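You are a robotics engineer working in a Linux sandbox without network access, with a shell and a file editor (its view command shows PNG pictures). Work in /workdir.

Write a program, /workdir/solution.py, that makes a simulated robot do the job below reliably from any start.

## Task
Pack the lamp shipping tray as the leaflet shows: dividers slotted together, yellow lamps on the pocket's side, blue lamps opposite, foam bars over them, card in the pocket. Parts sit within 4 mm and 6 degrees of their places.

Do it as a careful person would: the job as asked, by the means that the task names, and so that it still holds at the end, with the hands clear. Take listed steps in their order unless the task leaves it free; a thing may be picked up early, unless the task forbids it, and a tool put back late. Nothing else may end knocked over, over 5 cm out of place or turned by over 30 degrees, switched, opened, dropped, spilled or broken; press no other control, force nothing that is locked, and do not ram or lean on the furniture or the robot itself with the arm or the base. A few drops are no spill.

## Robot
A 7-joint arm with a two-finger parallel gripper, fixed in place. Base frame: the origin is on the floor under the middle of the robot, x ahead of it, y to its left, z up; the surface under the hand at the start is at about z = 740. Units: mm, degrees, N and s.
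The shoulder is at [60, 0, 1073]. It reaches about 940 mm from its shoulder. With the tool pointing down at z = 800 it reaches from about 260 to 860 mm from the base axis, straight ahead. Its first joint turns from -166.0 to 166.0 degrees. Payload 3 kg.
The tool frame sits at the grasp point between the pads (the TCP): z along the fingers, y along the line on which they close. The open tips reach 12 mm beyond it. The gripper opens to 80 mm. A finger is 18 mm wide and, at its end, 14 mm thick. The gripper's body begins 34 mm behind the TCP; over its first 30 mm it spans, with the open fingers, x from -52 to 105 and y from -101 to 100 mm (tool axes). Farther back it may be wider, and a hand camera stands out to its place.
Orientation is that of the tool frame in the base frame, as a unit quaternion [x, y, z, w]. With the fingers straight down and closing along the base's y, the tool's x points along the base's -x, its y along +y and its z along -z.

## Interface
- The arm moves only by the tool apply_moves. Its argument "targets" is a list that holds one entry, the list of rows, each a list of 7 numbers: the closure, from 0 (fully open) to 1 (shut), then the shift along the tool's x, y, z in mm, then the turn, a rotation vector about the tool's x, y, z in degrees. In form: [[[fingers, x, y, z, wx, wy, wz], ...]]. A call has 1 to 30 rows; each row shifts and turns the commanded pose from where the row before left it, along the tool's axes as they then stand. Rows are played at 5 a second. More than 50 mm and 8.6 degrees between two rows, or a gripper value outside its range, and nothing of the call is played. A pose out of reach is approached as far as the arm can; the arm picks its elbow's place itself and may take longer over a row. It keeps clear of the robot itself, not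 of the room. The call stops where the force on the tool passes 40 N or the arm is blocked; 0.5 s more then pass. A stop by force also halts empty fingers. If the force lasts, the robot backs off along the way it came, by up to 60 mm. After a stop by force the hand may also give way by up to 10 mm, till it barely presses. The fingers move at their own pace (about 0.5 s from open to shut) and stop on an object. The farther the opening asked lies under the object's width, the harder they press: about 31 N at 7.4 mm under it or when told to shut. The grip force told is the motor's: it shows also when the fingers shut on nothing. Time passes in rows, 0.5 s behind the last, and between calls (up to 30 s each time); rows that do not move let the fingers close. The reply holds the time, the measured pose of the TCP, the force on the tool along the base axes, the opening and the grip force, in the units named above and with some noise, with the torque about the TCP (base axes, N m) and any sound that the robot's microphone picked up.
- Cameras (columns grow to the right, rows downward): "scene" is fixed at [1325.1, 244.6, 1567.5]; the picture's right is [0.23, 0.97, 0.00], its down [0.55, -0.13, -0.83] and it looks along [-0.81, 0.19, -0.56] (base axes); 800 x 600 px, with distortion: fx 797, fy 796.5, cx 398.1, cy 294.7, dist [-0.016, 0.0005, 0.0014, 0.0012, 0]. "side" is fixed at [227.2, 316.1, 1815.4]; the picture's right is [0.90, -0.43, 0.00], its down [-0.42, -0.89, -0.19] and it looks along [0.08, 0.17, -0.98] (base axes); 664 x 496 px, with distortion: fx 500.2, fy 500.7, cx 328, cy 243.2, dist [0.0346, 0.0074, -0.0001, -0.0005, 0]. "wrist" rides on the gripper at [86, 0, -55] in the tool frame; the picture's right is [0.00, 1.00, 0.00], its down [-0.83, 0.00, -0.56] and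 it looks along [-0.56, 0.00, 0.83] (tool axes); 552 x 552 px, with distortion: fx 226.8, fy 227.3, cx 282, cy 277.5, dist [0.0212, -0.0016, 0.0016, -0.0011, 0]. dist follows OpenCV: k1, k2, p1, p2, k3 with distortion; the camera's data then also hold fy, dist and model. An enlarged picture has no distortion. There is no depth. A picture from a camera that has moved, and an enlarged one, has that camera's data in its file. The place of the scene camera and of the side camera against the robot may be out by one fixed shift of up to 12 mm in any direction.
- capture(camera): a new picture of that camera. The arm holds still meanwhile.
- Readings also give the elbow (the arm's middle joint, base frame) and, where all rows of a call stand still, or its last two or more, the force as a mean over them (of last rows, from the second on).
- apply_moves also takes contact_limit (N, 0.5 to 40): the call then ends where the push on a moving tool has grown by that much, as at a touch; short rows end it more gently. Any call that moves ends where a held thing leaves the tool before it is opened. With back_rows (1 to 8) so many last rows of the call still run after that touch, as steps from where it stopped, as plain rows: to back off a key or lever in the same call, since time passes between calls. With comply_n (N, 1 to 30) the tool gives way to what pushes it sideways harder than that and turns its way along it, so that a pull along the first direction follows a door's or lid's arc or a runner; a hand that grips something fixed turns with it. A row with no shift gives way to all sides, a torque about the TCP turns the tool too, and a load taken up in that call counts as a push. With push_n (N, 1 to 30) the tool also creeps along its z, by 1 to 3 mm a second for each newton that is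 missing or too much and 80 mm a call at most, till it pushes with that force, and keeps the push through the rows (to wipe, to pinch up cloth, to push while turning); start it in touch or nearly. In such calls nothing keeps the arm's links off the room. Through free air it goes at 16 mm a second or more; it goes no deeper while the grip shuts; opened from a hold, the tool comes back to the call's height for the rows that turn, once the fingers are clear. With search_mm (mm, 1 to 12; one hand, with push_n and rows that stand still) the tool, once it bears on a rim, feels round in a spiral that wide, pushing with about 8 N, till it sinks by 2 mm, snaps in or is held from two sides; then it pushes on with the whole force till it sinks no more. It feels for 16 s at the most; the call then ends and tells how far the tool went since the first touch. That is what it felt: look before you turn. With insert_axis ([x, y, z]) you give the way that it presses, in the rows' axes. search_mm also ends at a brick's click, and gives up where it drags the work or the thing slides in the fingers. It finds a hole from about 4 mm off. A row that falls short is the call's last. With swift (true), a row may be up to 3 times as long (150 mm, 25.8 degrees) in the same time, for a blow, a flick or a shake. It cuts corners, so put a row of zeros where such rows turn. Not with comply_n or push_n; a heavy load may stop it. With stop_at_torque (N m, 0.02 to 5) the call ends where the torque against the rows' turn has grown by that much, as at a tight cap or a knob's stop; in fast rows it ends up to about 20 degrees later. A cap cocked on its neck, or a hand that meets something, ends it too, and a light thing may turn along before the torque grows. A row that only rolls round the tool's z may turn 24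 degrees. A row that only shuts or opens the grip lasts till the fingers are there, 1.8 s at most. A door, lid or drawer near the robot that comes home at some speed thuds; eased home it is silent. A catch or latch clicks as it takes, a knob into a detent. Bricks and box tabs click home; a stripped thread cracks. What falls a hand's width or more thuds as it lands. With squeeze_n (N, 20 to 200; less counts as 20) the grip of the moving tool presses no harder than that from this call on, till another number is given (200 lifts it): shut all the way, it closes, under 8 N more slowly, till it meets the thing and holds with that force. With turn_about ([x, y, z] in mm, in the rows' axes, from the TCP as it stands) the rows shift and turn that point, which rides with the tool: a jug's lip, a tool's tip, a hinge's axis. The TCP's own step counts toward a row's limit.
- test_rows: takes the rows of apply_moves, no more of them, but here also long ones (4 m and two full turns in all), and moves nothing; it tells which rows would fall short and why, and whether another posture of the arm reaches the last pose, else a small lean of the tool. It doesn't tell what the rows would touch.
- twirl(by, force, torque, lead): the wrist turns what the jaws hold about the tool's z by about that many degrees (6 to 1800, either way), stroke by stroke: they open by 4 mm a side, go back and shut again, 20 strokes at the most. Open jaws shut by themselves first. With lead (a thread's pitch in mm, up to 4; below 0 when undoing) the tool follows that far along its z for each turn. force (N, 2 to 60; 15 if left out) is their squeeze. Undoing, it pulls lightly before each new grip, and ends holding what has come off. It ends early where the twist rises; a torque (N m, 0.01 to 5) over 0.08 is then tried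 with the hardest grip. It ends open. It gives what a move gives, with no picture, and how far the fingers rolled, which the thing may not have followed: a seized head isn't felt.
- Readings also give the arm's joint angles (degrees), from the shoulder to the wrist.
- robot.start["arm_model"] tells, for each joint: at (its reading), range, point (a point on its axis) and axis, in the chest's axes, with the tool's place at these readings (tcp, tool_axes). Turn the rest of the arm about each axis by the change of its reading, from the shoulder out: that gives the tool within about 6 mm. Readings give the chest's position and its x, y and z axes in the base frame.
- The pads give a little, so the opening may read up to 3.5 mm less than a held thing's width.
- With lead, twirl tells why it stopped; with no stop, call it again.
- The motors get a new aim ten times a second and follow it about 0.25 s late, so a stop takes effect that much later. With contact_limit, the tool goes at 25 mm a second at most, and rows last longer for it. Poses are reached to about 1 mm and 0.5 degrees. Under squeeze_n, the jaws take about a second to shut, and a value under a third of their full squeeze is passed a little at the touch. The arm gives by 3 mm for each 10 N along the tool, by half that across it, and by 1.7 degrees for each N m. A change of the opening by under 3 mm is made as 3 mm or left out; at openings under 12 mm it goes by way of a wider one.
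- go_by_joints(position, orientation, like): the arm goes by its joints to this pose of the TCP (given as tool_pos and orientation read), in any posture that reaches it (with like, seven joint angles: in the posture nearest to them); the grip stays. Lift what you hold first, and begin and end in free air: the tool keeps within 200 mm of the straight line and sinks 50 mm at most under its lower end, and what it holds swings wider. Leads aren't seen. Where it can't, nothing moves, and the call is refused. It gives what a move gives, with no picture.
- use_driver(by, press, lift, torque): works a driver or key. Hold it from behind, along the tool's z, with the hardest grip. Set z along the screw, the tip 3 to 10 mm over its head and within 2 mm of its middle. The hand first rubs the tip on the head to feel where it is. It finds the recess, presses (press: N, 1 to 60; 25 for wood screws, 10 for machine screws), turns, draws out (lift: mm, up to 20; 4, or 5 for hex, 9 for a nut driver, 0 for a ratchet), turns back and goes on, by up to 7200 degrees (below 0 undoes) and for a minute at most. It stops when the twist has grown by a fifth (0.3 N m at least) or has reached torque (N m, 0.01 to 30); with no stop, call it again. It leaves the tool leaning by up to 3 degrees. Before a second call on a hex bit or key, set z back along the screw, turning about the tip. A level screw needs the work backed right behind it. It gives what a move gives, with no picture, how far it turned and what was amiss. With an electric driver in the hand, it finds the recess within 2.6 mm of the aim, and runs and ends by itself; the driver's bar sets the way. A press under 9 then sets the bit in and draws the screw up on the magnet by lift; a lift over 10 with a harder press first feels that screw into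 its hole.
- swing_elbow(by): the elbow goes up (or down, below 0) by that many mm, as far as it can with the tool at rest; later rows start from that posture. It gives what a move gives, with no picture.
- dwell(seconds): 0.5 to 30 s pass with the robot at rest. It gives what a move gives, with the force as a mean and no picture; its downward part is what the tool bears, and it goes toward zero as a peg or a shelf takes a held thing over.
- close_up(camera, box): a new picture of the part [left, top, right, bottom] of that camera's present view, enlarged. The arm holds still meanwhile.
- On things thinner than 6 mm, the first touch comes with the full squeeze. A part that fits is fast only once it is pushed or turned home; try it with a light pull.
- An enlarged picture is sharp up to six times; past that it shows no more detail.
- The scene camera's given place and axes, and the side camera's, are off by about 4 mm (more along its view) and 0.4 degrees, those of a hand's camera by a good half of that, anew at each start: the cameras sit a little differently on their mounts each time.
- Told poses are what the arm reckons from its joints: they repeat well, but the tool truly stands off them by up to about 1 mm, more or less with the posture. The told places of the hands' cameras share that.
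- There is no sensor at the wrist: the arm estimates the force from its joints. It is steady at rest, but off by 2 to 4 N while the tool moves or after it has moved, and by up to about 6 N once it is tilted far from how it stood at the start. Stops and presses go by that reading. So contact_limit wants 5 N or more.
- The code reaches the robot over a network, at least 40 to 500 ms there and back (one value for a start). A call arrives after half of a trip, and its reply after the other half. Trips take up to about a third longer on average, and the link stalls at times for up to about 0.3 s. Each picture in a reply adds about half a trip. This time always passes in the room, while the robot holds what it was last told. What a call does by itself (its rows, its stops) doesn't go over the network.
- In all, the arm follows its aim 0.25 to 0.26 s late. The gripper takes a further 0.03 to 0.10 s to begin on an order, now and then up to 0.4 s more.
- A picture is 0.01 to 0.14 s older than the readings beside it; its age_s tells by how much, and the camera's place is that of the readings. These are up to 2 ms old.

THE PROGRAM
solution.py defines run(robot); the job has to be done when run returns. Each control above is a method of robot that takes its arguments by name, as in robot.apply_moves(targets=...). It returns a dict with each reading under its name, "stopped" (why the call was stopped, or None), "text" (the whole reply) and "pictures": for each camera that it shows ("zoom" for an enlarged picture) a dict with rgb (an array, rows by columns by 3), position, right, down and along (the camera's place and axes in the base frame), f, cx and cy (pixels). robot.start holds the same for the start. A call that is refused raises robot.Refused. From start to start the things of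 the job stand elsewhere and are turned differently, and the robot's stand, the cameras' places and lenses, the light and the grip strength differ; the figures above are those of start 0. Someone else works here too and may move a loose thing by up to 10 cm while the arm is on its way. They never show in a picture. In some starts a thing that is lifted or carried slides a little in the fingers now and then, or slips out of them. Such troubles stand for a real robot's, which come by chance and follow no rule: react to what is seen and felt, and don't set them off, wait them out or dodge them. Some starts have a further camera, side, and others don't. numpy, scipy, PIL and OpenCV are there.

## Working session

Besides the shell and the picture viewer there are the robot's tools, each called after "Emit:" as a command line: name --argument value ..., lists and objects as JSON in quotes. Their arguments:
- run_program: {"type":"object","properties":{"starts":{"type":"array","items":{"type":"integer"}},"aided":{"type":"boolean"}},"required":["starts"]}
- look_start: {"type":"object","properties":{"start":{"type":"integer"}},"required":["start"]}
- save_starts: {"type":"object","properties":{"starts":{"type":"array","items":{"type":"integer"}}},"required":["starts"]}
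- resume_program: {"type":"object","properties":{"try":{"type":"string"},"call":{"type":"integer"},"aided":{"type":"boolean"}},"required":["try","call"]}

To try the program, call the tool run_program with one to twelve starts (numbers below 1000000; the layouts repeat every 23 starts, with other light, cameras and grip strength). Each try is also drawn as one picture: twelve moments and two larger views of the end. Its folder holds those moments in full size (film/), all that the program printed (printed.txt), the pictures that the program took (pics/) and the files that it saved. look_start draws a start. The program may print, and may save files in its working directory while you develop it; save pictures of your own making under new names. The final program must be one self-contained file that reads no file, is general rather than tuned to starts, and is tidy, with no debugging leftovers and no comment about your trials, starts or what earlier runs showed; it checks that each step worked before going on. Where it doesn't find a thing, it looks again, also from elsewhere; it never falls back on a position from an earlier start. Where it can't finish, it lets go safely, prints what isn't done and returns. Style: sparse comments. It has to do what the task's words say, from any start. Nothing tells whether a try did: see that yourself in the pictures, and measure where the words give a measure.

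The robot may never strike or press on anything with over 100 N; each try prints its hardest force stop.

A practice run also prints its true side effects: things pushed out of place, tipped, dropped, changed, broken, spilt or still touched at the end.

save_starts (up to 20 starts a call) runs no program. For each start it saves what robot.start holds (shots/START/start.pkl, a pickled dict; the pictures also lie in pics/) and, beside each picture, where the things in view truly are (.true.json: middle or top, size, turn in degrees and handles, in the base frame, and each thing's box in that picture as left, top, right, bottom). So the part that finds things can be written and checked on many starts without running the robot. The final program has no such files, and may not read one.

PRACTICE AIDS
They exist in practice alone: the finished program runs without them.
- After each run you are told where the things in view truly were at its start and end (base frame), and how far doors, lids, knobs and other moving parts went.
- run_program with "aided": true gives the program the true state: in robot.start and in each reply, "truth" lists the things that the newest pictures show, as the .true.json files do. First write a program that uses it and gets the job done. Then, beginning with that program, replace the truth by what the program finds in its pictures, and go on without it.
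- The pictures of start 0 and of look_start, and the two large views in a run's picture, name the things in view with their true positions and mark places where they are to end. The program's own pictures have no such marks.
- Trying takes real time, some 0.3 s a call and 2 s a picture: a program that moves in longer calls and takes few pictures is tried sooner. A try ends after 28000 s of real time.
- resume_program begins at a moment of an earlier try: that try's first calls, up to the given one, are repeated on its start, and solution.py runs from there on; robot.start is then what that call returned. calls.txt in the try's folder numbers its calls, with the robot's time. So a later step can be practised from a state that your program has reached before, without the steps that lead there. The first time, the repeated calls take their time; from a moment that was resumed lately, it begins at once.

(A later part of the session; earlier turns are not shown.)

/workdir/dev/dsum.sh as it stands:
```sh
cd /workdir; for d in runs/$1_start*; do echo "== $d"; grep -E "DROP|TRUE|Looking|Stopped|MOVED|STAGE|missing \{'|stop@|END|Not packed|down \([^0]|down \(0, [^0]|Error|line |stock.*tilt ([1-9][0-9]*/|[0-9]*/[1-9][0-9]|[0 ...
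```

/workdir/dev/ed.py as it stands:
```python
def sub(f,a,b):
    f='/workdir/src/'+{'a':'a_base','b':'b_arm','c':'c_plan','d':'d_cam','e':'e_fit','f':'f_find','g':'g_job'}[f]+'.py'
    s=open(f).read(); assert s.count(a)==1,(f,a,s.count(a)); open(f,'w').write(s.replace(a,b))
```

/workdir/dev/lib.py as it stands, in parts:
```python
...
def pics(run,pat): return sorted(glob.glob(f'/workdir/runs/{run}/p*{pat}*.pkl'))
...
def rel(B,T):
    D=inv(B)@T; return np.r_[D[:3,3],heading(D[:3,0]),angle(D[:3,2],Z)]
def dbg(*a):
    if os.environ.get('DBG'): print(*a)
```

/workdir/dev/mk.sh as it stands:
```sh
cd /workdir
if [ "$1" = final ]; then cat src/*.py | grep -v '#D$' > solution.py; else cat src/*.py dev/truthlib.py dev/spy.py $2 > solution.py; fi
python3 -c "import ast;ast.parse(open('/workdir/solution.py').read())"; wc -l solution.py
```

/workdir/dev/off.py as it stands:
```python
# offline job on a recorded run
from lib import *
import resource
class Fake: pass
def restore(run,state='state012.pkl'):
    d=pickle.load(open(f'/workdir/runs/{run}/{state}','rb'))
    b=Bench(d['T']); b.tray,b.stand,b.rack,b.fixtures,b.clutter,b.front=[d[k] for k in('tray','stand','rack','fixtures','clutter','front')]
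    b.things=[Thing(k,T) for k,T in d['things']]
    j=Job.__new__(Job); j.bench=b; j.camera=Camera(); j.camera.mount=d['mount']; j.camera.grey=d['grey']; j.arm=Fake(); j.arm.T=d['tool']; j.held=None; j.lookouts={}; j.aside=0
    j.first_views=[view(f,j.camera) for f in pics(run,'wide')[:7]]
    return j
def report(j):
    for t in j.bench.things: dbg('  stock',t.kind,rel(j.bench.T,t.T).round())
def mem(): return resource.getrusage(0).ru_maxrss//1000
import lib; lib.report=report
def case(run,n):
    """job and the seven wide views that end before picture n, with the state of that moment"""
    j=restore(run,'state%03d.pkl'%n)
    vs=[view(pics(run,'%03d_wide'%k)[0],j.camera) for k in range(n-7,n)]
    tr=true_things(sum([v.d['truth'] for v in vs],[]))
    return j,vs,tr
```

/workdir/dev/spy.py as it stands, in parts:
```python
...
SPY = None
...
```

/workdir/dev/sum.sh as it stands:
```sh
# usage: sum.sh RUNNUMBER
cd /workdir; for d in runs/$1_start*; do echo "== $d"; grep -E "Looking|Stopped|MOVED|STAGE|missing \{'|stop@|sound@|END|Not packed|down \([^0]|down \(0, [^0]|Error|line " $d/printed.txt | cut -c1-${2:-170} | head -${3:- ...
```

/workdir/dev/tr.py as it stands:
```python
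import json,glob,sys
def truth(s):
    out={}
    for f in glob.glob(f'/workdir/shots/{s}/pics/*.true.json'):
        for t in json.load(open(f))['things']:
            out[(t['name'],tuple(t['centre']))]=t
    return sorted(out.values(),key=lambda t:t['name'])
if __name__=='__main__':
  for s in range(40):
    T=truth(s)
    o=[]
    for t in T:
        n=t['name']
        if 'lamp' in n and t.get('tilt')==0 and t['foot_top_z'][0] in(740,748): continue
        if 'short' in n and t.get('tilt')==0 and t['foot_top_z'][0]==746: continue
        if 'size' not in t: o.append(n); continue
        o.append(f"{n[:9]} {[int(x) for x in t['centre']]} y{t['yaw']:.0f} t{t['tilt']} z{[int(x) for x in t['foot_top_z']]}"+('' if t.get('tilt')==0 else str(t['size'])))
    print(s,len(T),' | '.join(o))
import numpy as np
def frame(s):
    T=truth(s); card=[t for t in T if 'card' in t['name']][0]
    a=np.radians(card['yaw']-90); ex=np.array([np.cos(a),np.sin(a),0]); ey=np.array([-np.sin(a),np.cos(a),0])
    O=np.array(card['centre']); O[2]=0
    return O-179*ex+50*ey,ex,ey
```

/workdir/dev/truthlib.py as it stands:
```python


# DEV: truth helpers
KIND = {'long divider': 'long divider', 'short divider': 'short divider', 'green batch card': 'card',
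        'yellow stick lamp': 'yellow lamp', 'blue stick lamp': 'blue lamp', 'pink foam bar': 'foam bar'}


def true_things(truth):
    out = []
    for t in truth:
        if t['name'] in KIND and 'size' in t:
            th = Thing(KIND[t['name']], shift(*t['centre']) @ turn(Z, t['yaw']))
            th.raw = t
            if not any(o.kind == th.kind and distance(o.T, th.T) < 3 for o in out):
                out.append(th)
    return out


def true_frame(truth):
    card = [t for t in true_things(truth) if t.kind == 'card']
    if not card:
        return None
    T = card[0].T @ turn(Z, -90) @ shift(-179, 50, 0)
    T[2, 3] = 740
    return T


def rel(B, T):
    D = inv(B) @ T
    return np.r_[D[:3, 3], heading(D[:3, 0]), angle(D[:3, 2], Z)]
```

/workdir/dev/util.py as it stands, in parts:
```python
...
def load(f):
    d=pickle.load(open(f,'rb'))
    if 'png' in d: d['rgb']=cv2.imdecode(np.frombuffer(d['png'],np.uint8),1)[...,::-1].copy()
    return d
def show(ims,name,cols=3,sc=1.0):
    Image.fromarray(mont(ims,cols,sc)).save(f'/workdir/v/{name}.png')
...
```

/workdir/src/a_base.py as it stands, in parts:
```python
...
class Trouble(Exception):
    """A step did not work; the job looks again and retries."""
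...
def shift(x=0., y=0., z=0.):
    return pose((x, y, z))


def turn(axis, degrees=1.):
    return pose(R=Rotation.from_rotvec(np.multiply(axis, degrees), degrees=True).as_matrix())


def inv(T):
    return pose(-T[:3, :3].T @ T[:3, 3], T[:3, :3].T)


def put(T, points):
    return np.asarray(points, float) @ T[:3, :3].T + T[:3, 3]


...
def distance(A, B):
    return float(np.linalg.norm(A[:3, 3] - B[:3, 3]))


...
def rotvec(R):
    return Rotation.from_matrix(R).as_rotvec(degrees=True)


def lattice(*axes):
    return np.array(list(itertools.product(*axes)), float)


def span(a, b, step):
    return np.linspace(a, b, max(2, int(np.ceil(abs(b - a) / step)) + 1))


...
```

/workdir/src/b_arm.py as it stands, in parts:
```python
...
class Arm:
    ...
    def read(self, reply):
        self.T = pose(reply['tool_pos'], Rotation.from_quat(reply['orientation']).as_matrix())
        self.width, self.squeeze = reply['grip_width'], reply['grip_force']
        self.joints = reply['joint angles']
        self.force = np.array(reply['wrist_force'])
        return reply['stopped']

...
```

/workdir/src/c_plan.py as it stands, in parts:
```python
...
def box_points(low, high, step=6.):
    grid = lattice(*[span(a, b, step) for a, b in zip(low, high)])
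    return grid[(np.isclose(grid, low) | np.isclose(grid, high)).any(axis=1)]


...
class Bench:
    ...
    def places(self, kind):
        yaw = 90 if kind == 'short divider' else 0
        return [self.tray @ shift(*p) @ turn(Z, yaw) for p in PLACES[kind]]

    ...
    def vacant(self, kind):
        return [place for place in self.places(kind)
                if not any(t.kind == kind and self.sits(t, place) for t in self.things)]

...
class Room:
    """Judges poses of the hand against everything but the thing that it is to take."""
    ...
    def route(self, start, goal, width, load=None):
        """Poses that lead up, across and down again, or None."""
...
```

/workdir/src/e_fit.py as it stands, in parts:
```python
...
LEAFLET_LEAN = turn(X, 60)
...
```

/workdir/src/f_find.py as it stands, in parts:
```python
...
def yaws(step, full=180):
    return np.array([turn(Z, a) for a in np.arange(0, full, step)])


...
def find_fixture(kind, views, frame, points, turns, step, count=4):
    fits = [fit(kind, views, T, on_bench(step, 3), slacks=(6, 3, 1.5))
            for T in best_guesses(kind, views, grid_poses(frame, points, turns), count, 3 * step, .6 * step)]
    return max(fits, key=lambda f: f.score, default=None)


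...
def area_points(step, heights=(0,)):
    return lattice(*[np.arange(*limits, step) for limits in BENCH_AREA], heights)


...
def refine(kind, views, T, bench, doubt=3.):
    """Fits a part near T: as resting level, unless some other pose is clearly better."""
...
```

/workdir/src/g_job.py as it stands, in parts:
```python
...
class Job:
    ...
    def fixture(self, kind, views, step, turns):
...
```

Emit:
run_program --starts '[0]' --aided true

```text
start 0: the program ran to its end; ended at 35 s after 11 calls; force stops 0; side effects: none; picture: runs/017_start0/film.png
truly, at the start (base frame, mm): long divider middle [669.0, 552.0, 765.0], turned 88.0 degrees; short divider middle [532.0, 570.0, 771.0], turned 90.0 degrees; short divider middle [565.0, 570.0, 771.0], turned 90.0 degrees; short divider middle [598.0, 570.0, 771.0], turned 90.0 degrees; green batch card middle [499.0, 570.0, 783.0], turned 90.0 degrees; yellow stick lamp middle [148.0, 733.0, 797.0], turned -103.0 degrees; yellow stick lamp middle [-9.0, 763.0, 797.0], turned -6.0 degrees; yellow stick lamp middle [129.0, 386.0, 797.0], turned 116.0 degrees; yellow stick lamp middle [81.0, 758.0, 797.0], turned 162.0 degrees; pink foam bar middle [291.0, 392.0, 749.0], turned 175.0 degrees; blue stick lamp middle [-35.0, 566.0, 797.0], turned 39.0 degrees; blue stick lamp middle [-19.0, 675.0, 797.0], turned 0.0 degrees; blue stick lamp middle [52.0, 601.0, 805.0], turned 0.0 degrees; blue stick lamp middle [-34.0, 439.0, 797.0], turned -53.0 degrees; pink foam bar middle [341.0, 483.0, 749.0], turned -1.0 degrees; yellow lead middle [-115.0, 518.0, 743.0]
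truly, at the end (base frame, mm): long divider middle [669.0, 552.0, 765.0], turned 88.0 degrees; short divider middle [532.0, 570.0, 771.0], turned 90.0 degrees; short divider middle [565.0, 570.0, 771.0], turned 90.0 degrees; short divider middle [598.0, 570.0, 771.0], turned 90.0 degrees; green batch card middle [499.0, 570.0, 783.0], turned 90.0 degrees; yellow stick lamp middle [148.0, 733.0, 797.0], turned -103.0 degrees; yellow stick lamp middle [-9.0, 763.0, 797.0], turned -6.0 degrees; yellow stick lamp middle [129.0, 386.0, 797.0], turned 116.0 degrees; yellow stick lamp middle [81.0, 758.0, 797.0], turned 162.0 degrees; pink foam bar middle [291.0, 392.0, 749.0], turned 175.0 degrees; blue stick lamp middle [-35.0, 566.0, 797.0], turned 39.0 degrees; blue stick lamp middle [-19.0, 675.0, 797.0], turned 0.0 degrees; blue stick lamp middle [52.0, 601.0, 805.0], turned 0.0 degrees; blue stick lamp middle [-34.0, 439.0, 797.0], turned -53.0 degrees; pink foam bar middle [341.0, 483.0, 749.0], turned -1.0 degrees; lamp shipping tray middle [320.0, 616.0, 775.0], turned 0.0 degrees
```

```bash
cd /workdir; head -20 runs/017_start0/printed.txt | cut -c1-170; grep -E "long divider|missing" runs/016_start21/printed.txt | head -3; grep -h -E "^       (long|short) divider \[(2|3)[0-9][0-9]\. +-(4|5)[0-9]\. +31" runs/01[1-6]*/printed.txt | awk '{print $1,$(NF-1)}' | sort | uniq -c | tr '\n' ';'
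```

```text
{'twist': -1, 'bend': 25, 'roll': 6} None [ 40.  -1.  16. 144.  -3.  25.   8.] 1.0 0.6 t 1.3
    home None [ 39.  -6.  15. 125.   2.  62.   4.] 2.0
{'twist': 0, 'bend': -4, 'roll': 6} None [ 23.  -5.  30. 157. -18.  -3.  21.] 1.5 0.2 t 1.6
    home None [ 48.  -6.   7. 125.   1.  61.   4.] 0.2
{'twist': 0, 'bend': -5, 'roll': -178} None [ 110.   -6.  -50.  156.   36.   -3. -209.] 0.6 0.5 t 5.6
    home None [ 50.  -6.   6. 125.   0.  62.   5.] 0.9
none
{'twist': -2, 'bend': -16, 'roll': -196} None [  17.    9.   40.  152.   12.  -16. -210.] 0.7 0.5 t 6.6
    home None [-28. -30.  74. 123.  31.  69. -18.] 0.9
{'twist': -2, 'bend': 8, 'roll': 28} None [-12. -30.  80. 156.  69.  24. -21.] 0.6 0.4 t 1.5
    home None [-28. -30.  75. 122.  30.  69. -18.] 1.6
Not packed: 1 x long divider, 3 x short divider, 4 x blue lamp, 4 x yellow lamp, 2 x foam bar, 1 x card
END [call 11 p0 t35 real 9 cpu 0 104MB]
                                                                                                                                                                          
       long divider [311. -50.  31.  90.   0.] e0.43 c0.69
       long divider [570. -90.  25.  90.   6.] e0.25 c0.57
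       long divider [588. -87.   2.  90.  90.] e0.36 c0.58
      1 long e0.40;      1 long e0.43;      1 long e0.44;      1 long e0.46;      1 short e0.14;      1 short e0.15;      2 short e0.17;      2 short e0.18;      1 short e0.19;      3 short e0.44;      3 short e0.45;      1 short e0.46;      5 short e0.47;     18 short e0.48;     17 short e0.49;     19 short e0.50;     21 short e0.51;     14 short e0.52;      7 short e0.53;     17 short e0.54;
```

```bash
cd /workdir/dev; python3 - <<'E'
from ed import sub
sub('g',"""    def fixture(self, kind, views, step, turns):
        points = area_points(step)
        outside = points[:, 1] > 100 if kind == 'leaflet' else (abs(points[:, :2]) > (150, 110)).any(axis=1)
        found = find_fixture(kind, views, self.bench.T, points[outside], turns, step)
        dbg(kind, rel(self.bench.T, found.T).round(), 'e%.2f c%.2f' % (found.edges, found.colour))  #D
        if found.edges < .25:
            raise Trouble(f'no {kind} in sight')
        return found.T
""","""    def leaflets(self, views):
        \"\"\"The sheets that lean behind the tray and behind the neighbouring places.\"\"\"
        turns, sheets = np.array([turn(Z, a) for a in range(-24, 25, 4)]), []
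        for x in (0, -700, 700):
            points = lattice(span(x - 250, x + 250, 12), span(110, 280, 12), [0])
            found = find_fixture('leaflet', views, self.bench.T, points, turns, 12)
            dbg('leaflet', rel(self.bench.T, found.T).round(), 'e%.2f c%.2f' % (found.edges, found.colour))  #D
            if found.edges > .3 and found.colour > .35:
                sheets.append(put(found.T @ LEAFLET_LEAN, box_points((-212, 0, -2), (212, 299, 2), 8)))
            elif x == 0:
                raise Trouble('no leaflet in sight')
        return sheets

    def holder(self, kind, views):
        points = area_points(8)
        found = find_fixture(kind, views, self.bench.T, points[(abs(points[:, :2]) > (150, 110)).any(axis=1)], yaws(90), 8)
        dbg(kind, rel(self.bench.T, found.T).round(), 'e%.2f c%.2f' % (found.edges, found.colour))  #D
        if found.edges < .25:
            raise Trouble(f'no {kind} in sight')
        return found.T
""")
sub('g',"""        leaflet = self.fixture('leaflet', views, 12, np.array([turn(Z, a) for a in range(-24, 25, 4)]))
        bench.fixtures = [put(leaflet @ LEAFLET_LEAN, box_points((-212, 0, -2), (212, 299, 2), 8))]
""","""        bench.fixtures = self.leaflets(views)
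""")
sub('g',"""(self.fixture(kind, views, 8, yaws(90)) for kind in ('stand', 'rack'))""","""self.holder('stand', views), self.holder('rack', views)""")
E
cat > q6.py <<'E'
from off import *
import lib
os.environ['DBG']='1'
for run in ['012_start12','011_start0','011_start4','013_start1','016_start22','016_start8','015_start19']:
    j=restore(run); t=time.time(); print(run); j.leaflets(j.first_views); print(time.time()-t)
E
python3 q6.py | tr '\n' ' ' | sed 's/ \(01[0-9]_\)/\n\1/g; s/leaflet//g; s/  */ /g'; grep -h -E "^(stand|rack) " ../runs/01[1-6]*/printed.txt | awk '{print $1,$(NF-1)}' | sort | uniq -c | tr '\n' ';' | sed 's/  */ /g'
```

```text
012_start12 [ -7. 193. 0. -5. 0.] e0.62 c0.73 [-697. 202. 0. -1. 0.] e0.77 c0.78 [748. 171. 0. 0. 0.] e0.78 c0.66 5.062672138214111
011_start0 [-38. 200. 0. 0. 0.] e0.58 c0.68 [-696. 201. 0. -1. 0.] e0.74 c0.78 [749. 173. 0. 1. 0.] e0.80 c0.60 5.048757076263428
011_start4 [ 68. 160. 0. 5. 0.] e0.67 c0.77 [-698. 202. 0. -0. 0.] e0.78 c0.81 [749. 172. 0. 0. 0.] e0.82 c0.69 4.973682880401611
013_start1 [137. 161. 0. 14. 0.] e0.59 c0.67 [-697. 202. 0. -1. 0.] e0.69 c0.74 [748. 171. 0. 0. 0.] e0.77 c0.74 4.951352834701538
016_start22 [-29. 195. 0. -3. 0.] e0.61 c0.72 [-698. 202. 0. -0. 0.] e0.71 c0.81 [749. 172. 0. 0. 0.] e0.78 c0.68 5.037974834442139
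016_start8 [-31. 171. 0. 0. 0.] e0.60 c0.66 [-698. 202. 0. -0. 0.] e0.76 c0.79 [749. 172. 0. 0. 0.] e0.79 c0.70 5.076726675033569
015_start19 [ -2. 181. 0. -3. 0.] e0.63 c0.73 [-698. 203. 0. -0. 0.] e0.76 c0.75 [749. 172. 0. 0. 0.] e0.79 c0.67 5.140065670013428  3 rack e0.62; 1 rack e0.64; 4 rack e0.66; 3 rack e0.67; 4 rack e0.68; 5 rack e0.69; 1 rack e0.71; 1 rack e0.72; 1 rack e0.74; 1 rack e0.75; 1 stand e0.38; 1 stand e0.39; 1 stand e0.44; 1 stand e0.45; 1 stand e0.46; 4 stand e0.47; 3 stand e0.48; 1 stand e0.49; 7 stand e0.50; 1 stand e0.51; 2 stand e0.52; 1 stand e0.53;
```

```bash
cd /workdir; sh dev/mk.sh dev
```

```text
1948 solution.py
```

Emit:
run_program --starts '[21,22,10,14]' --aided true

```text
start 21: the program ran to its end; ended at 723 s after 414 calls; force stops 0; side effects: none; picture: runs/018_start21/film.png
truly, at the start (base frame, mm): long divider middle [779.0, 169.0, 771.0], turned 45.0 degrees; short divider middle [709.0, 239.0, 771.0], turned 45.0 degrees; short divider middle [732.0, 216.0, 771.0], turned 45.0 degrees; short divider middle [755.0, 192.0, 771.0], turned 45.0 degrees; green batch card middle [685.0, 262.0, 783.0], turned 45.0 degrees; yellow stick lamp middle [472.0, 520.0, 797.0], turned -135.0 degrees; yellow stick lamp middle [387.0, 712.0, 797.0], turned -141.0 degrees; yellow stick lamp middle [365.0, 375.0, 797.0], turned 8.0 degrees; yellow stick lamp middle [329.0, 672.0, 797.0], turned -129.0 degrees; pink foam bar middle [521.0, 171.0, 749.0], turned 125.0 degrees; blue stick lamp middle [547.0, 753.0, 797.0], turned 158.0 degrees; blue stick lamp middle [221.0, 577.0, 797.0], turned 82.0 degrees; blue stick lamp middle [244.0, 455.0, 797.0], turned -167.0 degrees; blue stick lamp middle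 [276.0, 611.0, 797.0], turned 134.0 degrees; pink foam bar middle [501.0, 332.0, 749.0], turned -45.0 degrees; yellow lead middle [215.0, 660.0, 743.0]
truly, at the end (base frame, mm): long divider middle [594.0, 423.0, 799.0], turned 135.0 degrees; short divider middle [633.0, 385.0, 799.0], turned 45.0 degrees; short divider middle [556.0, 461.0, 799.0], turned 45.0 degrees; short divider middle [595.0, 423.0, 799.0], turned 45.0 degrees; green batch card middle [501.0, 407.0, 802.0], turned 135.0 degrees; yellow stick lamp middle [514.0, 457.0, 803.0], turned -135.0 degrees; yellow stick lamp middle [590.0, 381.0, 803.0], turned -141.0 degrees; yellow stick lamp middle [628.0, 343.0, 803.0], turned 8.0 degrees; yellow stick lamp middle [552.0, 419.0, 803.0], turned -128.0 degrees; pink foam bar middle [618.0, 446.0, 833.0], turned 135.0 degrees; blue stick lamp middle [598.0, 466.0, 803.0], turned -113.0 degrees; blue stick lamp middle [560.0, 504.0, 803.0], turned 81.0 degrees; blue stick lamp middle [675.0, 389.0, 803.0], turned 148.0 degrees; blue stick lamp middle [637.0, 428.0, 803.0], turned 133.0 degrees; pink foam bar middle [570.0, 400.0, 833.0], turned -45.0 degrees; lamp shipping tray middle [592.0, 421.0, 775.0], turned -45.0 degrees

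start 22: the program ran to its end; ended at 782 s after 405 calls; force stops 0; side effects: none; picture: runs/018_start22/film.png
truly, at the start (base frame, mm): long divider middle [779.0, 98.0, 771.0], turned 45.0 degrees; short divider middle [709.0, 168.0, 771.0], turned 45.0 degrees; short divider middle [732.0, 145.0, 771.0], turned 45.0 degrees; short divider middle [755.0, 122.0, 771.0], turned 45.0 degrees; green batch card middle [685.0, 192.0, 783.0], turned 45.0 degrees; yellow stick lamp middle [330.0, 337.0, 797.0], turned -28.0 degrees; yellow stick lamp middle [575.0, 550.0, 797.0], turned -126.0 degrees; yellow stick lamp middle [438.0, 483.0, 805.0], turned -45.0 degrees; yellow stick lamp middle [189.0, 450.0, 797.0], turned 174.0 degrees; pink foam bar middle [442.0, 196.0, 749.0], turned -49.0 degrees; blue stick lamp middle [292.0, 561.0, 797.0], turned -21.0 degrees; blue stick lamp middle [347.0, 486.0, 805.0], turned -45.0 degrees; blue stick lamp middle [399.0, 633.0, 797.0], turned -13.0 degrees; blue stick lamp middle [340.0, 603.0, 797.0], turned 25.0 degrees; pink foam bar middle [470.0, 289.0, 749.0], turned -42.0 degrees; yellow lead middle [215.0, 589.0, 743.0]
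truly, at the end (base frame, mm): long divider middle [594.0, 353.0, 799.0], turned 135.0 degrees; short divider middle [633.0, 316.0, 799.0], turned 45.0 degrees; short divider middle [593.0, 353.0, 799.0], turned 45.0 degrees; short divider middle [556.0, 391.0, 799.0], turned 45.0 degrees; green batch card middle [500.0, 337.0, 802.0], turned 135.0 degrees; yellow stick lamp middle [590.0, 311.0, 803.0], turned 92.0 degrees; yellow stick lamp middle [514.0, 386.0, 803.0], turned -125.0 degrees; yellow stick lamp middle [552.0, 349.0, 803.0], turned -45.0 degrees; yellow stick lamp middle [628.0, 272.0, 803.0], turned 113.0 degrees; pink foam bar middle [618.0, 377.0, 833.0], turned -45.0 degrees; blue stick lamp middle [598.0, 396.0, 803.0], turned -20.0 degrees; blue stick lamp middle [637.0, 358.0, 803.0], turned -45.0 degrees; blue stick lamp middle [675.0, 319.0, 803.0], turned -57.0 degrees; blue stick lamp middle [559.0, 434.0, 803.0], turned 26.0 degrees; pink foam bar middle [571.0, 330.0, 833.0], turned 135.0 degrees; lamp shipping tray middle [591.0, 351.0, 775.0], turned -45.0 degrees

start 10: the program ran to its end; ended at 649 s after 382 calls; force stops 0; side effects: none; picture: runs/018_start10/film.png
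truly, at the start (base frame, mm): long divider middle [740.0, 221.0, 765.0], turned 49.0 degrees; short divider middle [638.0, 310.0, 771.0], turned 45.0 degrees; short divider middle [661.0, 286.0, 771.0], turned 45.0 degrees; short divider middle [684.0, 263.0, 771.0], turned 45.0 degrees; green batch card middle [614.0, 333.0, 783.0], turned 45.0 degrees; yellow stick lamp middle [394.0, 787.0, 797.0], turned 14.0 degrees; yellow stick lamp middle [186.0, 551.0, 797.0], turned -154.0 degrees; yellow stick lamp middle [367.0, 624.0, 805.0], turned -45.0 degrees; yellow stick lamp middle [592.0, 624.0, 797.0], turned -97.0 degrees; pink foam bar middle [379.0, 316.0, 749.0], turned -45.0 degrees; blue stick lamp middle [235.0, 438.0, 797.0], turned 173.0 degrees; blue stick lamp middle [212.0, 701.0, 797.0], turned -1.0 degrees; blue stick lamp middle [138.0, 616.0, 797.0], turned -4.0 degrees; blue stick lamp middle [509.0, 670.0, 797.0], turned -114.0 degrees; pink foam bar middle [442.0, 369.0, 749.0], turned 136.0 degrees; remote middle [680.0, 76.0, 748.0], turned -48.0 degrees
truly, at the end (base frame, mm): long divider middle [524.0, 494.0, 799.0], turned 135.0 degrees; short divider middle [562.0, 455.0, 799.0], turned 45.0 degrees; short divider middle [524.0, 494.0, 799.0], turned 45.0 degrees; short divider middle [485.0, 532.0, 799.0], turned 45.0 degrees; green batch card middle [430.0, 478.0, 802.0], turned 135.0 degrees; yellow stick lamp middle [558.0, 413.0, 803.0], turned 44.0 degrees; yellow stick lamp middle [443.0, 528.0, 803.0], turned -154.0 degrees; yellow stick lamp middle [481.0, 490.0, 803.0], turned -45.0 degrees; yellow stick lamp middle [520.0, 451.0, 803.0], turned -142.0 degrees; pink foam bar middle [547.0, 516.0, 833.0], turned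 -45.0 degrees; blue stick lamp middle [490.0, 575.0, 803.0], turned -157.0 degrees; blue stick lamp middle [604.0, 459.0, 803.0], turned -1.0 degrees; blue stick lamp middle [527.0, 536.0, 803.0], turned -4.0 degrees; blue stick lamp middle [566.0, 498.0, 803.0], turned 6.0 degrees; pink foam bar middle [501.0, 471.0, 833.0], turned 135.0 degrees; lamp shipping tray middle [521.0, 491.0, 775.0], turned -45.0 degrees

start 14: the program ran to its end; ended at 933 s after 450 calls; force stops 0; side effects: none; picture: runs/018_start14/film.png
truly, at the start (base frame, mm): long divider middle [662.0, -316.0, 765.0], turned -5.0 degrees; short divider middle [670.0, -182.0, 771.0], turned 0.0 degrees; short divider middle [670.0, -215.0, 771.0], turned 0.0 degrees; short divider middle [670.0, -248.0, 771.0], turned 0.0 degrees; green batch card middle [670.0, -149.0, 783.0], turned 0.0 degrees; yellow stick lamp middle [493.0, 240.0, 797.0], turned -175.0 degrees; yellow stick lamp middle [496.0, 84.0, 797.0], turned -172.0 degrees; yellow stick lamp middle [507.0, 327.0, 797.0], turned 8.0 degrees; yellow stick lamp middle [845.0, 194.0, 797.0], turned 178.0 degrees; pink foam bar middle [493.0, -85.0, 749.0], turned -91.0 degrees; blue stick lamp middle [552.0, 408.0, 797.0], turned 2.0 degrees; blue stick lamp middle [619.0, 387.0, 797.0], turned 23.0 degrees; blue stick lamp middle [724.0, 384.0, 797.0], turned 49.0 degrees; blue stick lamp middle [763.0, 298.0, 805.0], turned -90.0 degrees; pink foam bar middle [568.0, 13.0, 749.0], turned -87.0 degrees; yellow lead middle [618.0, 465.0, 743.0]
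truly, at the end (base frame, mm): long divider middle [720.0, 30.0, 799.0], turned 90.0 degrees; short divider middle [720.0, -24.0, 799.0], turned 0.0 degrees; short divider middle [721.0, 84.0, 799.0], turned 0.0 degrees; short divider middle [720.0, 31.0, 799.0], turned 0.0 degrees; green batch card middle [642.0, 84.0, 802.0], turned 90.0 degrees; yellow stick lamp middle [687.0, 57.0, 803.0], turned -175.0 degrees; yellow stick lamp middle [687.0, 3.0, 803.0], turned 71.0 degrees; yellow stick lamp middle [687.0, 112.0, 803.0], turned 8.0 degrees; yellow stick lamp middle [688.0, -50.0, 803.0], turned -138.0 degrees; pink foam bar middle [753.0, 31.0, 833.0], turned -90.0 degrees; blue stick lamp middle [753.0, 112.0, 803.0], turned 3.0 degrees; blue stick lamp middle [754.0, -51.0, 803.0], turned 67.0 degrees; blue stick lamp middle [753.0, 3.0, 803.0], turned 48.0 degrees; blue stick lamp middle [753.0, 57.0, 803.0], turned -90.0 degrees; pink foam bar middle [687.0, 31.0, 833.0], turned -90.0 degrees; lamp shipping tray middle [716.0, 30.0, 775.0], turned -90.0 degrees
```

```bash
cd /workdir; sh dev/sum.sh 018 150 14
```

```text
== runs/018_start10
foam bar STAGE cost 58 G [0. 0. 6.] [-0. -0. 90.] from [  32. -147.    9. -179.    0.] to [  40. -200.    9.  180.    0.] [call 319 p59 t555 real 400 
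END [call 382 p68 t649 real 440 cpu 134 364MB]
== runs/018_start14
   stop@289: stopped in row 5: the held thing left the tool; the commanded pose is  [-1.1  1.4 -1.6]
Looking again: stopped in row 5: the held thing left the tool; the commanded pose is now the measured one
yellow lamp STAGE cost 100 G [ 0.  0. 32.] [-0. 55.  0.] from [-116. -245.   16.  163.   90.] to [-260. -240.   57.   15.    0.] [call 323 p61 t669 re
foam bar STAGE cost 61 G [0. 0. 6.] [-0. -0. 90.] from [  17. -152.    9. -177.    0.] to [ 220. -220.    9.  180.    0.] [call 386 p72 t815 real 530 
END [call 450 p81 t933 real 583 cpu 189 521MB]
== runs/018_start21
blue lamp STAGE cost 99 G [ 0.  0. 32.] [-0. 42.  0.] from [-265.  200.   57.  -90.    0.] to [-340. -120.   57.    0.    0.] [call 187 p36 t330 real 
foam bar STAGE cost 76 G [-54.   0.   6.] [-9.  9. 90.] from [   0. -131.    9. -180.    0.] to [ 140. -200.    9.  180.    0.] [call 341 p63 t614 rea
   MOVED by [ -81.3   -5.8    0.  -179.9    0. ] err[ 0.6 -1.2  0.3] tilt 0/0
END [call 414 p74 t723 real 504 cpu 168 394MB]
== runs/018_start22
foam bar STAGE cost 125 G [0. 0. 6.] [-9.  9. 90.] from [ -42. -133.    9. -177.    0.] to [  40. -219.    9.   -0.    0.] [call 308 p59 t604 real 429
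   MOVED by [-93.   42.    0.   -0.1   0. ] err[-54.8   0.3   0.5] tilt 0/0
foam bar STAGE cost 70 G [0.  0.  7.5] [ 19. -19.  89.] from [ -53. -176.    9.  180.    0.] to [   0. -219.    9.  180.    0.] [call 338 p64 t666 rea
   MOVED by [54.4  0.   0.   0.   0. ] err[-0.4  0.1  0.5] tilt 0/0
foam bar STAGE cost 66 G [0.  0.  7.5] [ 19. -19.  89.] from [   1. -176.    9.  180.    0.] to [  40. -219.    9.  180.    0.] [call 340 p65 t674 rea
END [call 405 p74 t781 real 500 cpu 153 411MB]
```

```bash
cd /workdir; grep -A28 "foam bar STAGE cost 125" runs/018_start22/printed.txt | tail -19 | cut -c1-130; cd dev; cat > q7.py <<'E'
from off import *
j=restore('018_start22'); 
fs=pics('018_start22','foam_bar'); print([f[-24:] for f in fs])
show([load(f)['rgb'] for f in fs[5:8]],'a',3,.8)
E
python3 q7.py
```

```text
   in hand err[-0.5 -0.3  0.2] tilt 0/0
   rests e0.72 c0.80 [-0.6  0.4  0.  -0.3  0. ] err[-0.9 -0.5  0.5] tilt 0/0 true err[-0.3 -0.8  0.5] tilt 0/0
foam bar packs cost 46 G [0. 0. 6.] [-0.  0.  0.] from [  39. -219.    9.  180.    0.] to [  0. -33.  96. 180.   0.] [call 330 p62
   look e0.72 c0.75 shift [-0.   0.1  0. ] err[-0.9 -0.4  0.5] tilt 0/0
       foam bar [  39. -218.    9.   -0.    0.] e0.72 c0.75
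       foam bar [ -14. -218.    9.   -0.    0.] e0.60 c0.62
       foam bar [ -69. -218.    9.   -0.    0.] e0.55 c0.46
   look e0.09 c0.10 shift [0.  0.1 0. ] err[ 38.  -42.    0.5] tilt 0/0
       foam bar [   1. -176.    9.   -0.    0.] e0.62 c0.71
       foam bar [ -53. -176.    9.   -0.    0.] e0.63 c0.70
       foam bar [  45. -177.    9.   -0.    0.] e0.44 c0.57
   MOVED by [-93.   42.    0.   -0.1   0. ] err[-54.8   0.3   0.5] tilt 0/0
foam bar STAGE cost 70 G [0.  0.  7.5] [ 19. -19.  89.] from [ -53. -176.    9.  180.    0.] to [   0. -219.    9.  180.    0.] [c
   look e0.44 c0.52 shift [0.2 0.  0. ] err[-54.6   0.4   0.5] tilt 0/0
       foam bar [   1. -176.    9.   -0.    0.] e0.68 c0.81
       foam bar [  56. -177.    9.   -0.    0.] e0.52 c0.58
       foam bar [ -53. -176.    9.   -0.    0.] e0.44 c0.52
   MOVED by [54.4  0.   0.   0.   0. ] err[-0.4  0.1  0.5] tilt 0/0
foam bar STAGE cost 66 G [0.  0.  7.5] [ 19. -19.  89.] from [   1. -176.    9.  180.    0.] to [  40. -219.    9.  180.    0.] [c
['22/p056_pre_foam_bar.pkl', '22/p057_low_foam_bar.pkl', '2/p058_post_foam_bar.pkl', '22/p059_pre_foam_bar.pkl', '22/p060_low_foam_bar.pkl', '2/p061_post_foam_bar.pkl', '22/p062_pre_foam_bar.pkl', '22/p063_low_foam_bar.pkl', '22/p064_pre_foam_bar.pkl', '22/p065_pre_foam_bar.pkl', '22/p066_low_foam_bar.pkl', '2/p067_post_foam_bar.pkl', '22/p068_pre_foam_bar.pkl', '22/p069_low_foam_bar.pkl', '2/p070_post_foam_bar.pkl']
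```

View /workdir/v/a.png

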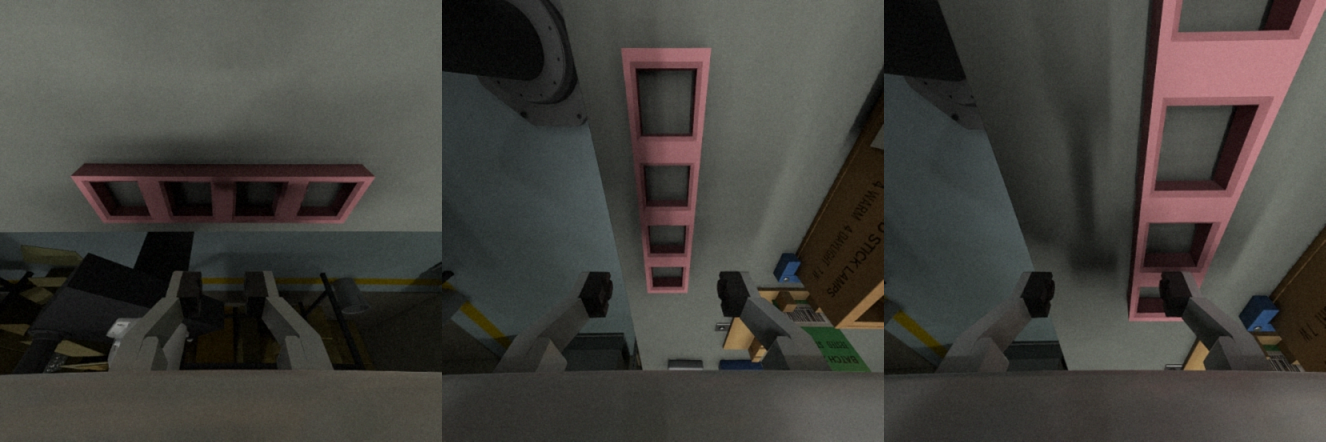

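```bash
cd /workdir/dev; python3 - <<'E'
from ed import sub
sub('g',"""        found = refine(kind, [view], T, bench)
        if plan.final:
""","""        holes_off = (0, -54, 54) if kind == 'foam bar' else (0,)
        found = max((refine(kind, [view], T @ shift(x), bench) for x in holes_off), key=lambda f: f.score)
        if plan.final and distance(found.T, T) < 40:
""")
E
cat > drop.py <<'E'


# DEV: drops parts on purpose
DROP_KINDS = __KINDS__
DROP_ROWS = __ROWS__
ONLY = __ONLY__
_travel, _undone, _stock = Job.travel, Job.undone, Job.take_stock
DROPS = dict(n=0, rng=None, last=None)
TRIES_PER_PART = 6


def travel(self, goal, load=None):
    if DROPS['rng'] is None:
        DROPS['rng'] = np.random.default_rng(int(self.robot.start['pictures']['scene']['rgb'].sum()))
    key = load and (load[0], len(self.bench.vacant(load[0])))
    if load and load[0] in DROP_KINDS and key != DROPS['last']:
        DROPS['last'] = key
        poses = Room(self.bench).route(self.arm.T, goal, self.arm.width, load)
        k = min(int(DROPS['rng'].integers(*DROP_ROWS)), len(poses) - 2)
        poses = poses[:k + 2]
        steps = [inv(A) @ B for A, B in zip([self.arm.T] + poses, poses)]
        wide = 1 - (self.held.hold.width + 5) / 80
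        rows = [[self.arm.closure if i < k else wide, *map(float, S[:3, 3]), *map(float, rotvec(S[:3, :3]))] for i, S in enumerate(steps)]
        self.arm.read(self.robot.apply_moves(targets=[rows[:30]]))
        self.arm.closure, self.held = wide, None
        DROPS['n'] += 1
        print('DROP', load[0], 'row', k, 'at', rel(self.bench.T, self.arm.T)[:3].round())
        raise Trouble('dropped')
    _travel(self, goal, load)


def stock(self, views):
    for t in true_things(SPY.seen):
        if t.raw['tilt'] > 4:
            print('  TRUE', t.kind, rel(self.bench.T, t.T)[:4].round(), t.raw['tilt'])
    _stock(self, views)


Job.travel, Job.take_stock = travel, stock
Job.undone = lambda self: [k for k in _undone(self) if k in ONLY]
E
cat > mkdrop.sh <<'E'
cd /workdir; sed "s/__KINDS__/$1/; s/__ROWS__/$2/; s/__ONLY__/${3:-$1}/" dev/drop.py > /tmp/drop.py; sh dev/mk.sh dev /tmp/drop.py
E
sh mkdrop.sh "('card',)" "(3,10)"
```

```text
1989 solution.py
```

Emit:
run_program --starts '[23,25,27,38]' --aided true

```text
start 23: the program ran to its end; ended at 198 s after 118 calls; force stops 0; side effects: none; picture: runs/019_start23/film.png
truly, at the start (base frame, mm): long divider middle [669.0, 552.0, 765.0], turned 88.0 degrees; short divider middle [532.0, 570.0, 771.0], turned 90.0 degrees; short divider middle [565.0, 570.0, 771.0], turned 90.0 degrees; short divider middle [598.0, 570.0, 771.0], turned 90.0 degrees; green batch card middle [499.0, 570.0, 783.0], turned 90.0 degrees; yellow stick lamp middle [148.0, 733.0, 797.0], turned -103.0 degrees; yellow stick lamp middle [-9.0, 763.0, 797.0], turned -6.0 degrees; yellow stick lamp middle [129.0, 386.0, 797.0], turned 116.0 degrees; yellow stick lamp middle [81.0, 758.0, 797.0], turned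 162.0 degrees; pink foam bar middle [291.0, 392.0, 749.0], turned 175.0 degrees; blue stick lamp middle [-35.0, 566.0, 797.0], turned 39.0 degrees; blue stick lamp middle [-19.0, 675.0, 797.0], turned 0.0 degrees; blue stick lamp middle [52.0, 601.0, 805.0], turned 0.0 degrees; blue stick lamp middle [-34.0, 439.0, 797.0], turned -53.0 degrees; pink foam bar middle [341.0, 483.0, 749.0], turned -1.0 degrees; remote middle [727.0, 435.0, 748.0], turned -3.0 degrees
truly, at the end (base frame, mm): long divider middle [669.0, 552.0, 765.0], turned 88.0 degrees; short divider middle [532.0, 570.0, 771.0], turned 90.0 degrees; short divider middle [565.0, 570.0, 771.0], turned 90.0 degrees; short divider middle [598.0, 570.0, 771.0], turned 90.0 degrees; green batch card middle [266.0, 542.0, 802.0], turned 180.0 degrees; yellow stick lamp middle [148.0, 733.0, 797.0], turned -103.0 degrees; yellow stick lamp middle [-9.0, 763.0, 797.0], turned -6.0 degrees; yellow stick lamp middle [129.0, 386.0, 797.0], turned 116.0 degrees; yellow stick lamp middle [81.0, 758.0, 797.0], turned 162.0 degrees; pink foam bar middle [291.0, 392.0, 749.0], turned 175.0 degrees; blue stick lamp middle [-35.0, 566.0, 797.0], turned 39.0 degrees; blue stick lamp middle [-19.0, 675.0, 797.0], turned 0.0 degrees; blue stick lamp middle [52.0, 601.0, 805.0], turned 0.0 degrees; blue stick lamp middle [-34.0, 439.0, 797.0], turned -53.0 degrees; pink foam bar middle [341.0, 483.0, 749.0], turned -1.0 degrees; lamp shipping tray middle [320.0, 616.0, 775.0], turned 0.0 degrees

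start 25: the program ran to its end; ended at 219 s after 110 calls; force stops 0; side effects: none; picture: runs/019_start25/film.png
truly, at the start (base frame, mm): long divider middle [632.0, 236.0, 765.0], turned 42.0 degrees; short divider middle [496.0, 310.0, 771.0], turned 45.0 degrees; short divider middle [520.0, 286.0, 771.0], turned 45.0 degrees; short divider middle [543.0, 263.0, 771.0], turned 45.0 degrees; green batch card middle [473.0, 333.0, 783.0], turned 45.0 degrees; yellow stick lamp middle [138.0, 537.0, 805.0], turned -45.0 degrees; yellow stick lamp middle [-10.0, 585.0, 797.0], turned 142.0 degrees; yellow stick lamp middle [226.0, 624.0, 805.0], turned -45.0 degrees; yellow stick lamp middle [24.0, 523.0, 797.0], turned -13.0 degrees; pink foam bar middle [163.0, 409.0, 749.0], turned -46.0 degrees; blue stick lamp middle [175.0, 488.0, 797.0], turned 83.0 degrees; blue stick lamp middle [283.0, 817.0, 797.0], turned -99.0 degrees; blue stick lamp middle [365.0, 702.0, 797.0], turned -51.0 degrees; blue stick lamp middle [96.0, 716.0, 797.0], turned 176.0 degrees; pink foam bar middle [312.0, 370.0, 749.0], turned -42.0 degrees; lamp shipping tray middle [379.0, 492.0, 775.0], turned -45.0 degrees
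truly, at the end (base frame, mm): long divider middle [632.0, 236.0, 765.0], turned 42.0 degrees; short divider middle [496.0, 310.0, 771.0], turned 45.0 degrees; short divider middle [520.0, 286.0, 771.0], turned 45.0 degrees; short divider middle [543.0, 263.0, 771.0], turned 45.0 degrees; green batch card middle [288.0, 479.0, 802.0], turned 135.0 degrees; yellow stick lamp middle [138.0, 537.0, 805.0], turned -45.0 degrees; yellow stick lamp middle [-10.0, 585.0, 797.0], turned 142.0 degrees; yellow stick lamp middle [226.0, 624.0, 805.0], turned -45.0 degrees; yellow stick lamp middle [24.0, 523.0, 797.0], turned -13.0 degrees; pink foam bar middle [163.0, 409.0, 749.0], turned -46.0 degrees; blue stick lamp middle [175.0, 488.0, 797.0], turned 83.0 degrees; blue stick lamp middle [283.0, 817.0, 797.0], turned -99.0 degrees; blue stick lamp middle [365.0, 702.0, 797.0], turned -51.0 degrees; blue stick lamp middle [96.0, 716.0, 797.0], turned 176.0 degrees; pink foam bar middle [312.0, 370.0, 749.0], turned -42.0 degrees; lamp shipping tray middle [379.0, 492.0, 775.0], turned -45.0 degrees

start 27: the program ran to its end; ended at 433 s after 233 calls; force stops 0; side effects: none; picture: runs/019_start27/film.png
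truly, at the start (base frame, mm): long divider middle [811.0, 218.0, 765.0], turned 46.0 degrees; short divider middle [673.0, 274.0, 771.0], turned 45.0 degrees; short divider middle [697.0, 251.0, 771.0], turned 45.0 degrees; short divider middle [720.0, 228.0, 771.0], turned 45.0 degrees; green batch card middle [650.0, 298.0, 783.0], turned 45.0 degrees; yellow stick lamp middle [540.0, 740.0, 797.0], turned -166.0 degrees; yellow stick lamp middle [230.0, 635.0, 797.0], turned 69.0 degrees; yellow stick lamp middle [333.0, 441.0, 797.0], turned -175.0 degrees; yellow stick lamp middle [439.0, 748.0, 797.0], turned -106.0 degrees; pink foam bar middle [417.0, 291.0, 749.0], turned -41.0 degrees; blue stick lamp middle [220.0, 466.0, 797.0], turned -19.0 degrees; blue stick lamp middle [267.0, 422.0, 797.0], turned -153.0 degrees; blue stick lamp middle [419.0, 815.0, 797.0], turned 112.0 degrees; blue stick lamp middle [170.0, 539.0, 797.0], turned 116.0 degrees; pink foam bar middle [484.0, 339.0, 749.0], turned -49.0 degrees
truly, at the end (base frame, mm): long divider middle [811.0, 218.0, 765.0], turned 46.0 degrees; short divider middle [673.0, 274.0, 771.0], turned 45.0 degrees; short divider middle [697.0, 251.0, 771.0], turned 45.0 degrees; short divider middle [720.0, 228.0, 771.0], turned 45.0 degrees; green batch card middle [683.0, 360.0, 747.0], turned 148.0 degrees; yellow stick lamp middle [540.0, 740.0, 797.0], turned -166.0 degrees; yellow stick lamp middle [230.0, 635.0, 797.0], turned 69.0 degrees; yellow stick lamp middle [333.0, 441.0, 797.0], turned -175.0 degrees; yellow stick lamp middle [439.0, 748.0, 797.0], turned -106.0 degrees; pink foam bar middle [417.0, 291.0, 749.0], turned -41.0 degrees; blue stick lamp middle [220.0, 466.0,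 797.0], turned -19.0 degrees; blue stick lamp middle [267.0, 422.0, 797.0], turned -153.0 degrees; blue stick lamp middle [419.0, 815.0, 797.0], turned 112.0 degrees; blue stick lamp middle [170.0, 539.0, 797.0], turned 116.0 degrees; pink foam bar middle [484.0, 339.0, 749.0], turned -49.0 degrees; leaflet middle [776.0, 599.0, 873.0], turned -39.0 degrees

start 38: the program ran to its end; ended at 196 s after 111 calls; force stops 0; side effects: none; picture: runs/019_start38/film.png
truly, at the start (base frame, mm): long divider middle [690.0, 159.0, 765.0], turned 40.0 degrees; short divider middle [567.0, 239.0, 771.0], turned 45.0 degrees; short divider middle [590.0, 216.0, 771.0], turned 45.0 degrees; short divider middle [614.0, 192.0, 771.0], turned 45.0 degrees; green batch card middle [544.0, 262.0, 783.0], turned 45.0 degrees; yellow stick lamp middle [388.0, 667.0, 797.0], turned 67.0 degrees; yellow stick lamp middle [97.0, 475.0, 797.0], turned -6.0 degrees; yellow stick lamp middle [112.0, 577.0, 797.0], turned 55.0 degrees; yellow stick lamp middle [139.0, 642.0, 797.0], turned -154.0 degrees; pink foam bar middle [216.0, 329.0, 749.0], turned 127.0 degrees; blue stick lamp middle [213.0, 667.0, 797.0], turned -170.0 degrees; blue stick lamp middle [206.0, 556.0, 805.0], turned -45.0 degrees; blue stick lamp middle [400.0, 788.0, 797.0], turned -82.0 degrees; blue stick lamp middle [293.0, 644.0, 805.0], turned -45.0 degrees; pink foam bar middle [333.0, 325.0, 749.0], turned -45.0 degrees; lamp shipping tray middle [450.0, 422.0, 775.0], turned -45.0 degrees
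truly, at the end (base frame, mm): long divider middle [690.0, 159.0, 765.0], turned 40.0 degrees; short divider middle [567.0, 239.0, 771.0], turned 45.0 degrees; short divider middle [590.0, 216.0, 771.0], turned 45.0 degrees; short divider middle [614.0, 192.0, 771.0], turned 45.0 degrees; green batch card middle [356.0, 407.0, 803.0], turned 135.0 degrees; yellow stick lamp middle [388.0, 667.0, 797.0], turned 67.0 degrees; yellow stick lamp middle [97.0, 475.0, 797.0], turned -6.0 degrees; yellow stick lamp middle [112.0, 577.0, 797.0], turned 55.0 degrees; yellow stick lamp middle [139.0, 642.0, 797.0], turned -154.0 degrees; pink foam bar middle [216.0, 329.0, 749.0], turned 127.0 degrees; blue stick lamp middle [213.0, 667.0, 797.0], turned -170.0 degrees; blue stick lamp middle [206.0, 556.0, 805.0], turned -45.0 degrees; blue stick lamp middle [400.0, 788.0, 797.0], turned -82.0 degrees; blue stick lamp middle [293.0, 644.0, 805.0], turned -45.0 degrees; pink foam bar middle [333.0, 325.0, 749.0], turned -45.0 degrees; lamp shipping tray middle [450.0, 422.0, 775.0], turned -45.0 degrees
```

```bash
cd /workdir; sed -i 's/DROP|TRUE|/DROP|TRUE|slid|/' dev/dsum.sh; sh dev/dsum.sh 019 150 16
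```

```text
== runs/019_start23
DROP card row 5 at [175. -51. 217.]
END [call 118 p24 t198
== runs/019_start25
DROP card row 3 at [179. -51. 209.]
END [call 110 p24 t219
== runs/019_start27
DROP card row 8 at [126. -56. 217.]
 TRUE card [ 159. 19. 7. -167.] 92
 stock card [-622. -82. -12. 104. 44.] err[-780.9 -102. -19.3] tilt 44/92
Looking again: no card within reach
 TRUE card [ 159. 19. 7. -167.] 92
 stock card [ 159. 18. 8. -167. 93.] err[-0.7 -0.8 1.1] tilt 93/92
Looking again: no card within reach
 TRUE card [ 159. 19. 7. -167.] 92
 stock card [ 158. 18. 9. -168. 96.] err[-1.4 -0.7 2.5] tilt 96/92
Looking again: no card within reach
 TRUE card [ 159. 19. 7. -167.] 92
 stock card [ 158. 18. 8. -167. 93.] err[-0.9 -0.7 1.2] tilt 93/92
Looking again: no card within reach
 TRUE card [ 159. 19. 7. -167.] 92
 stock card [ 158. 18. 9. -167. 94.] err[-1.1 -0.8 2.4] tilt 94/92
Looking again: no card within reach
== runs/019_start38
DROP card row 3 at [178. -50. 208.]
END [call 111 p24 t196
```

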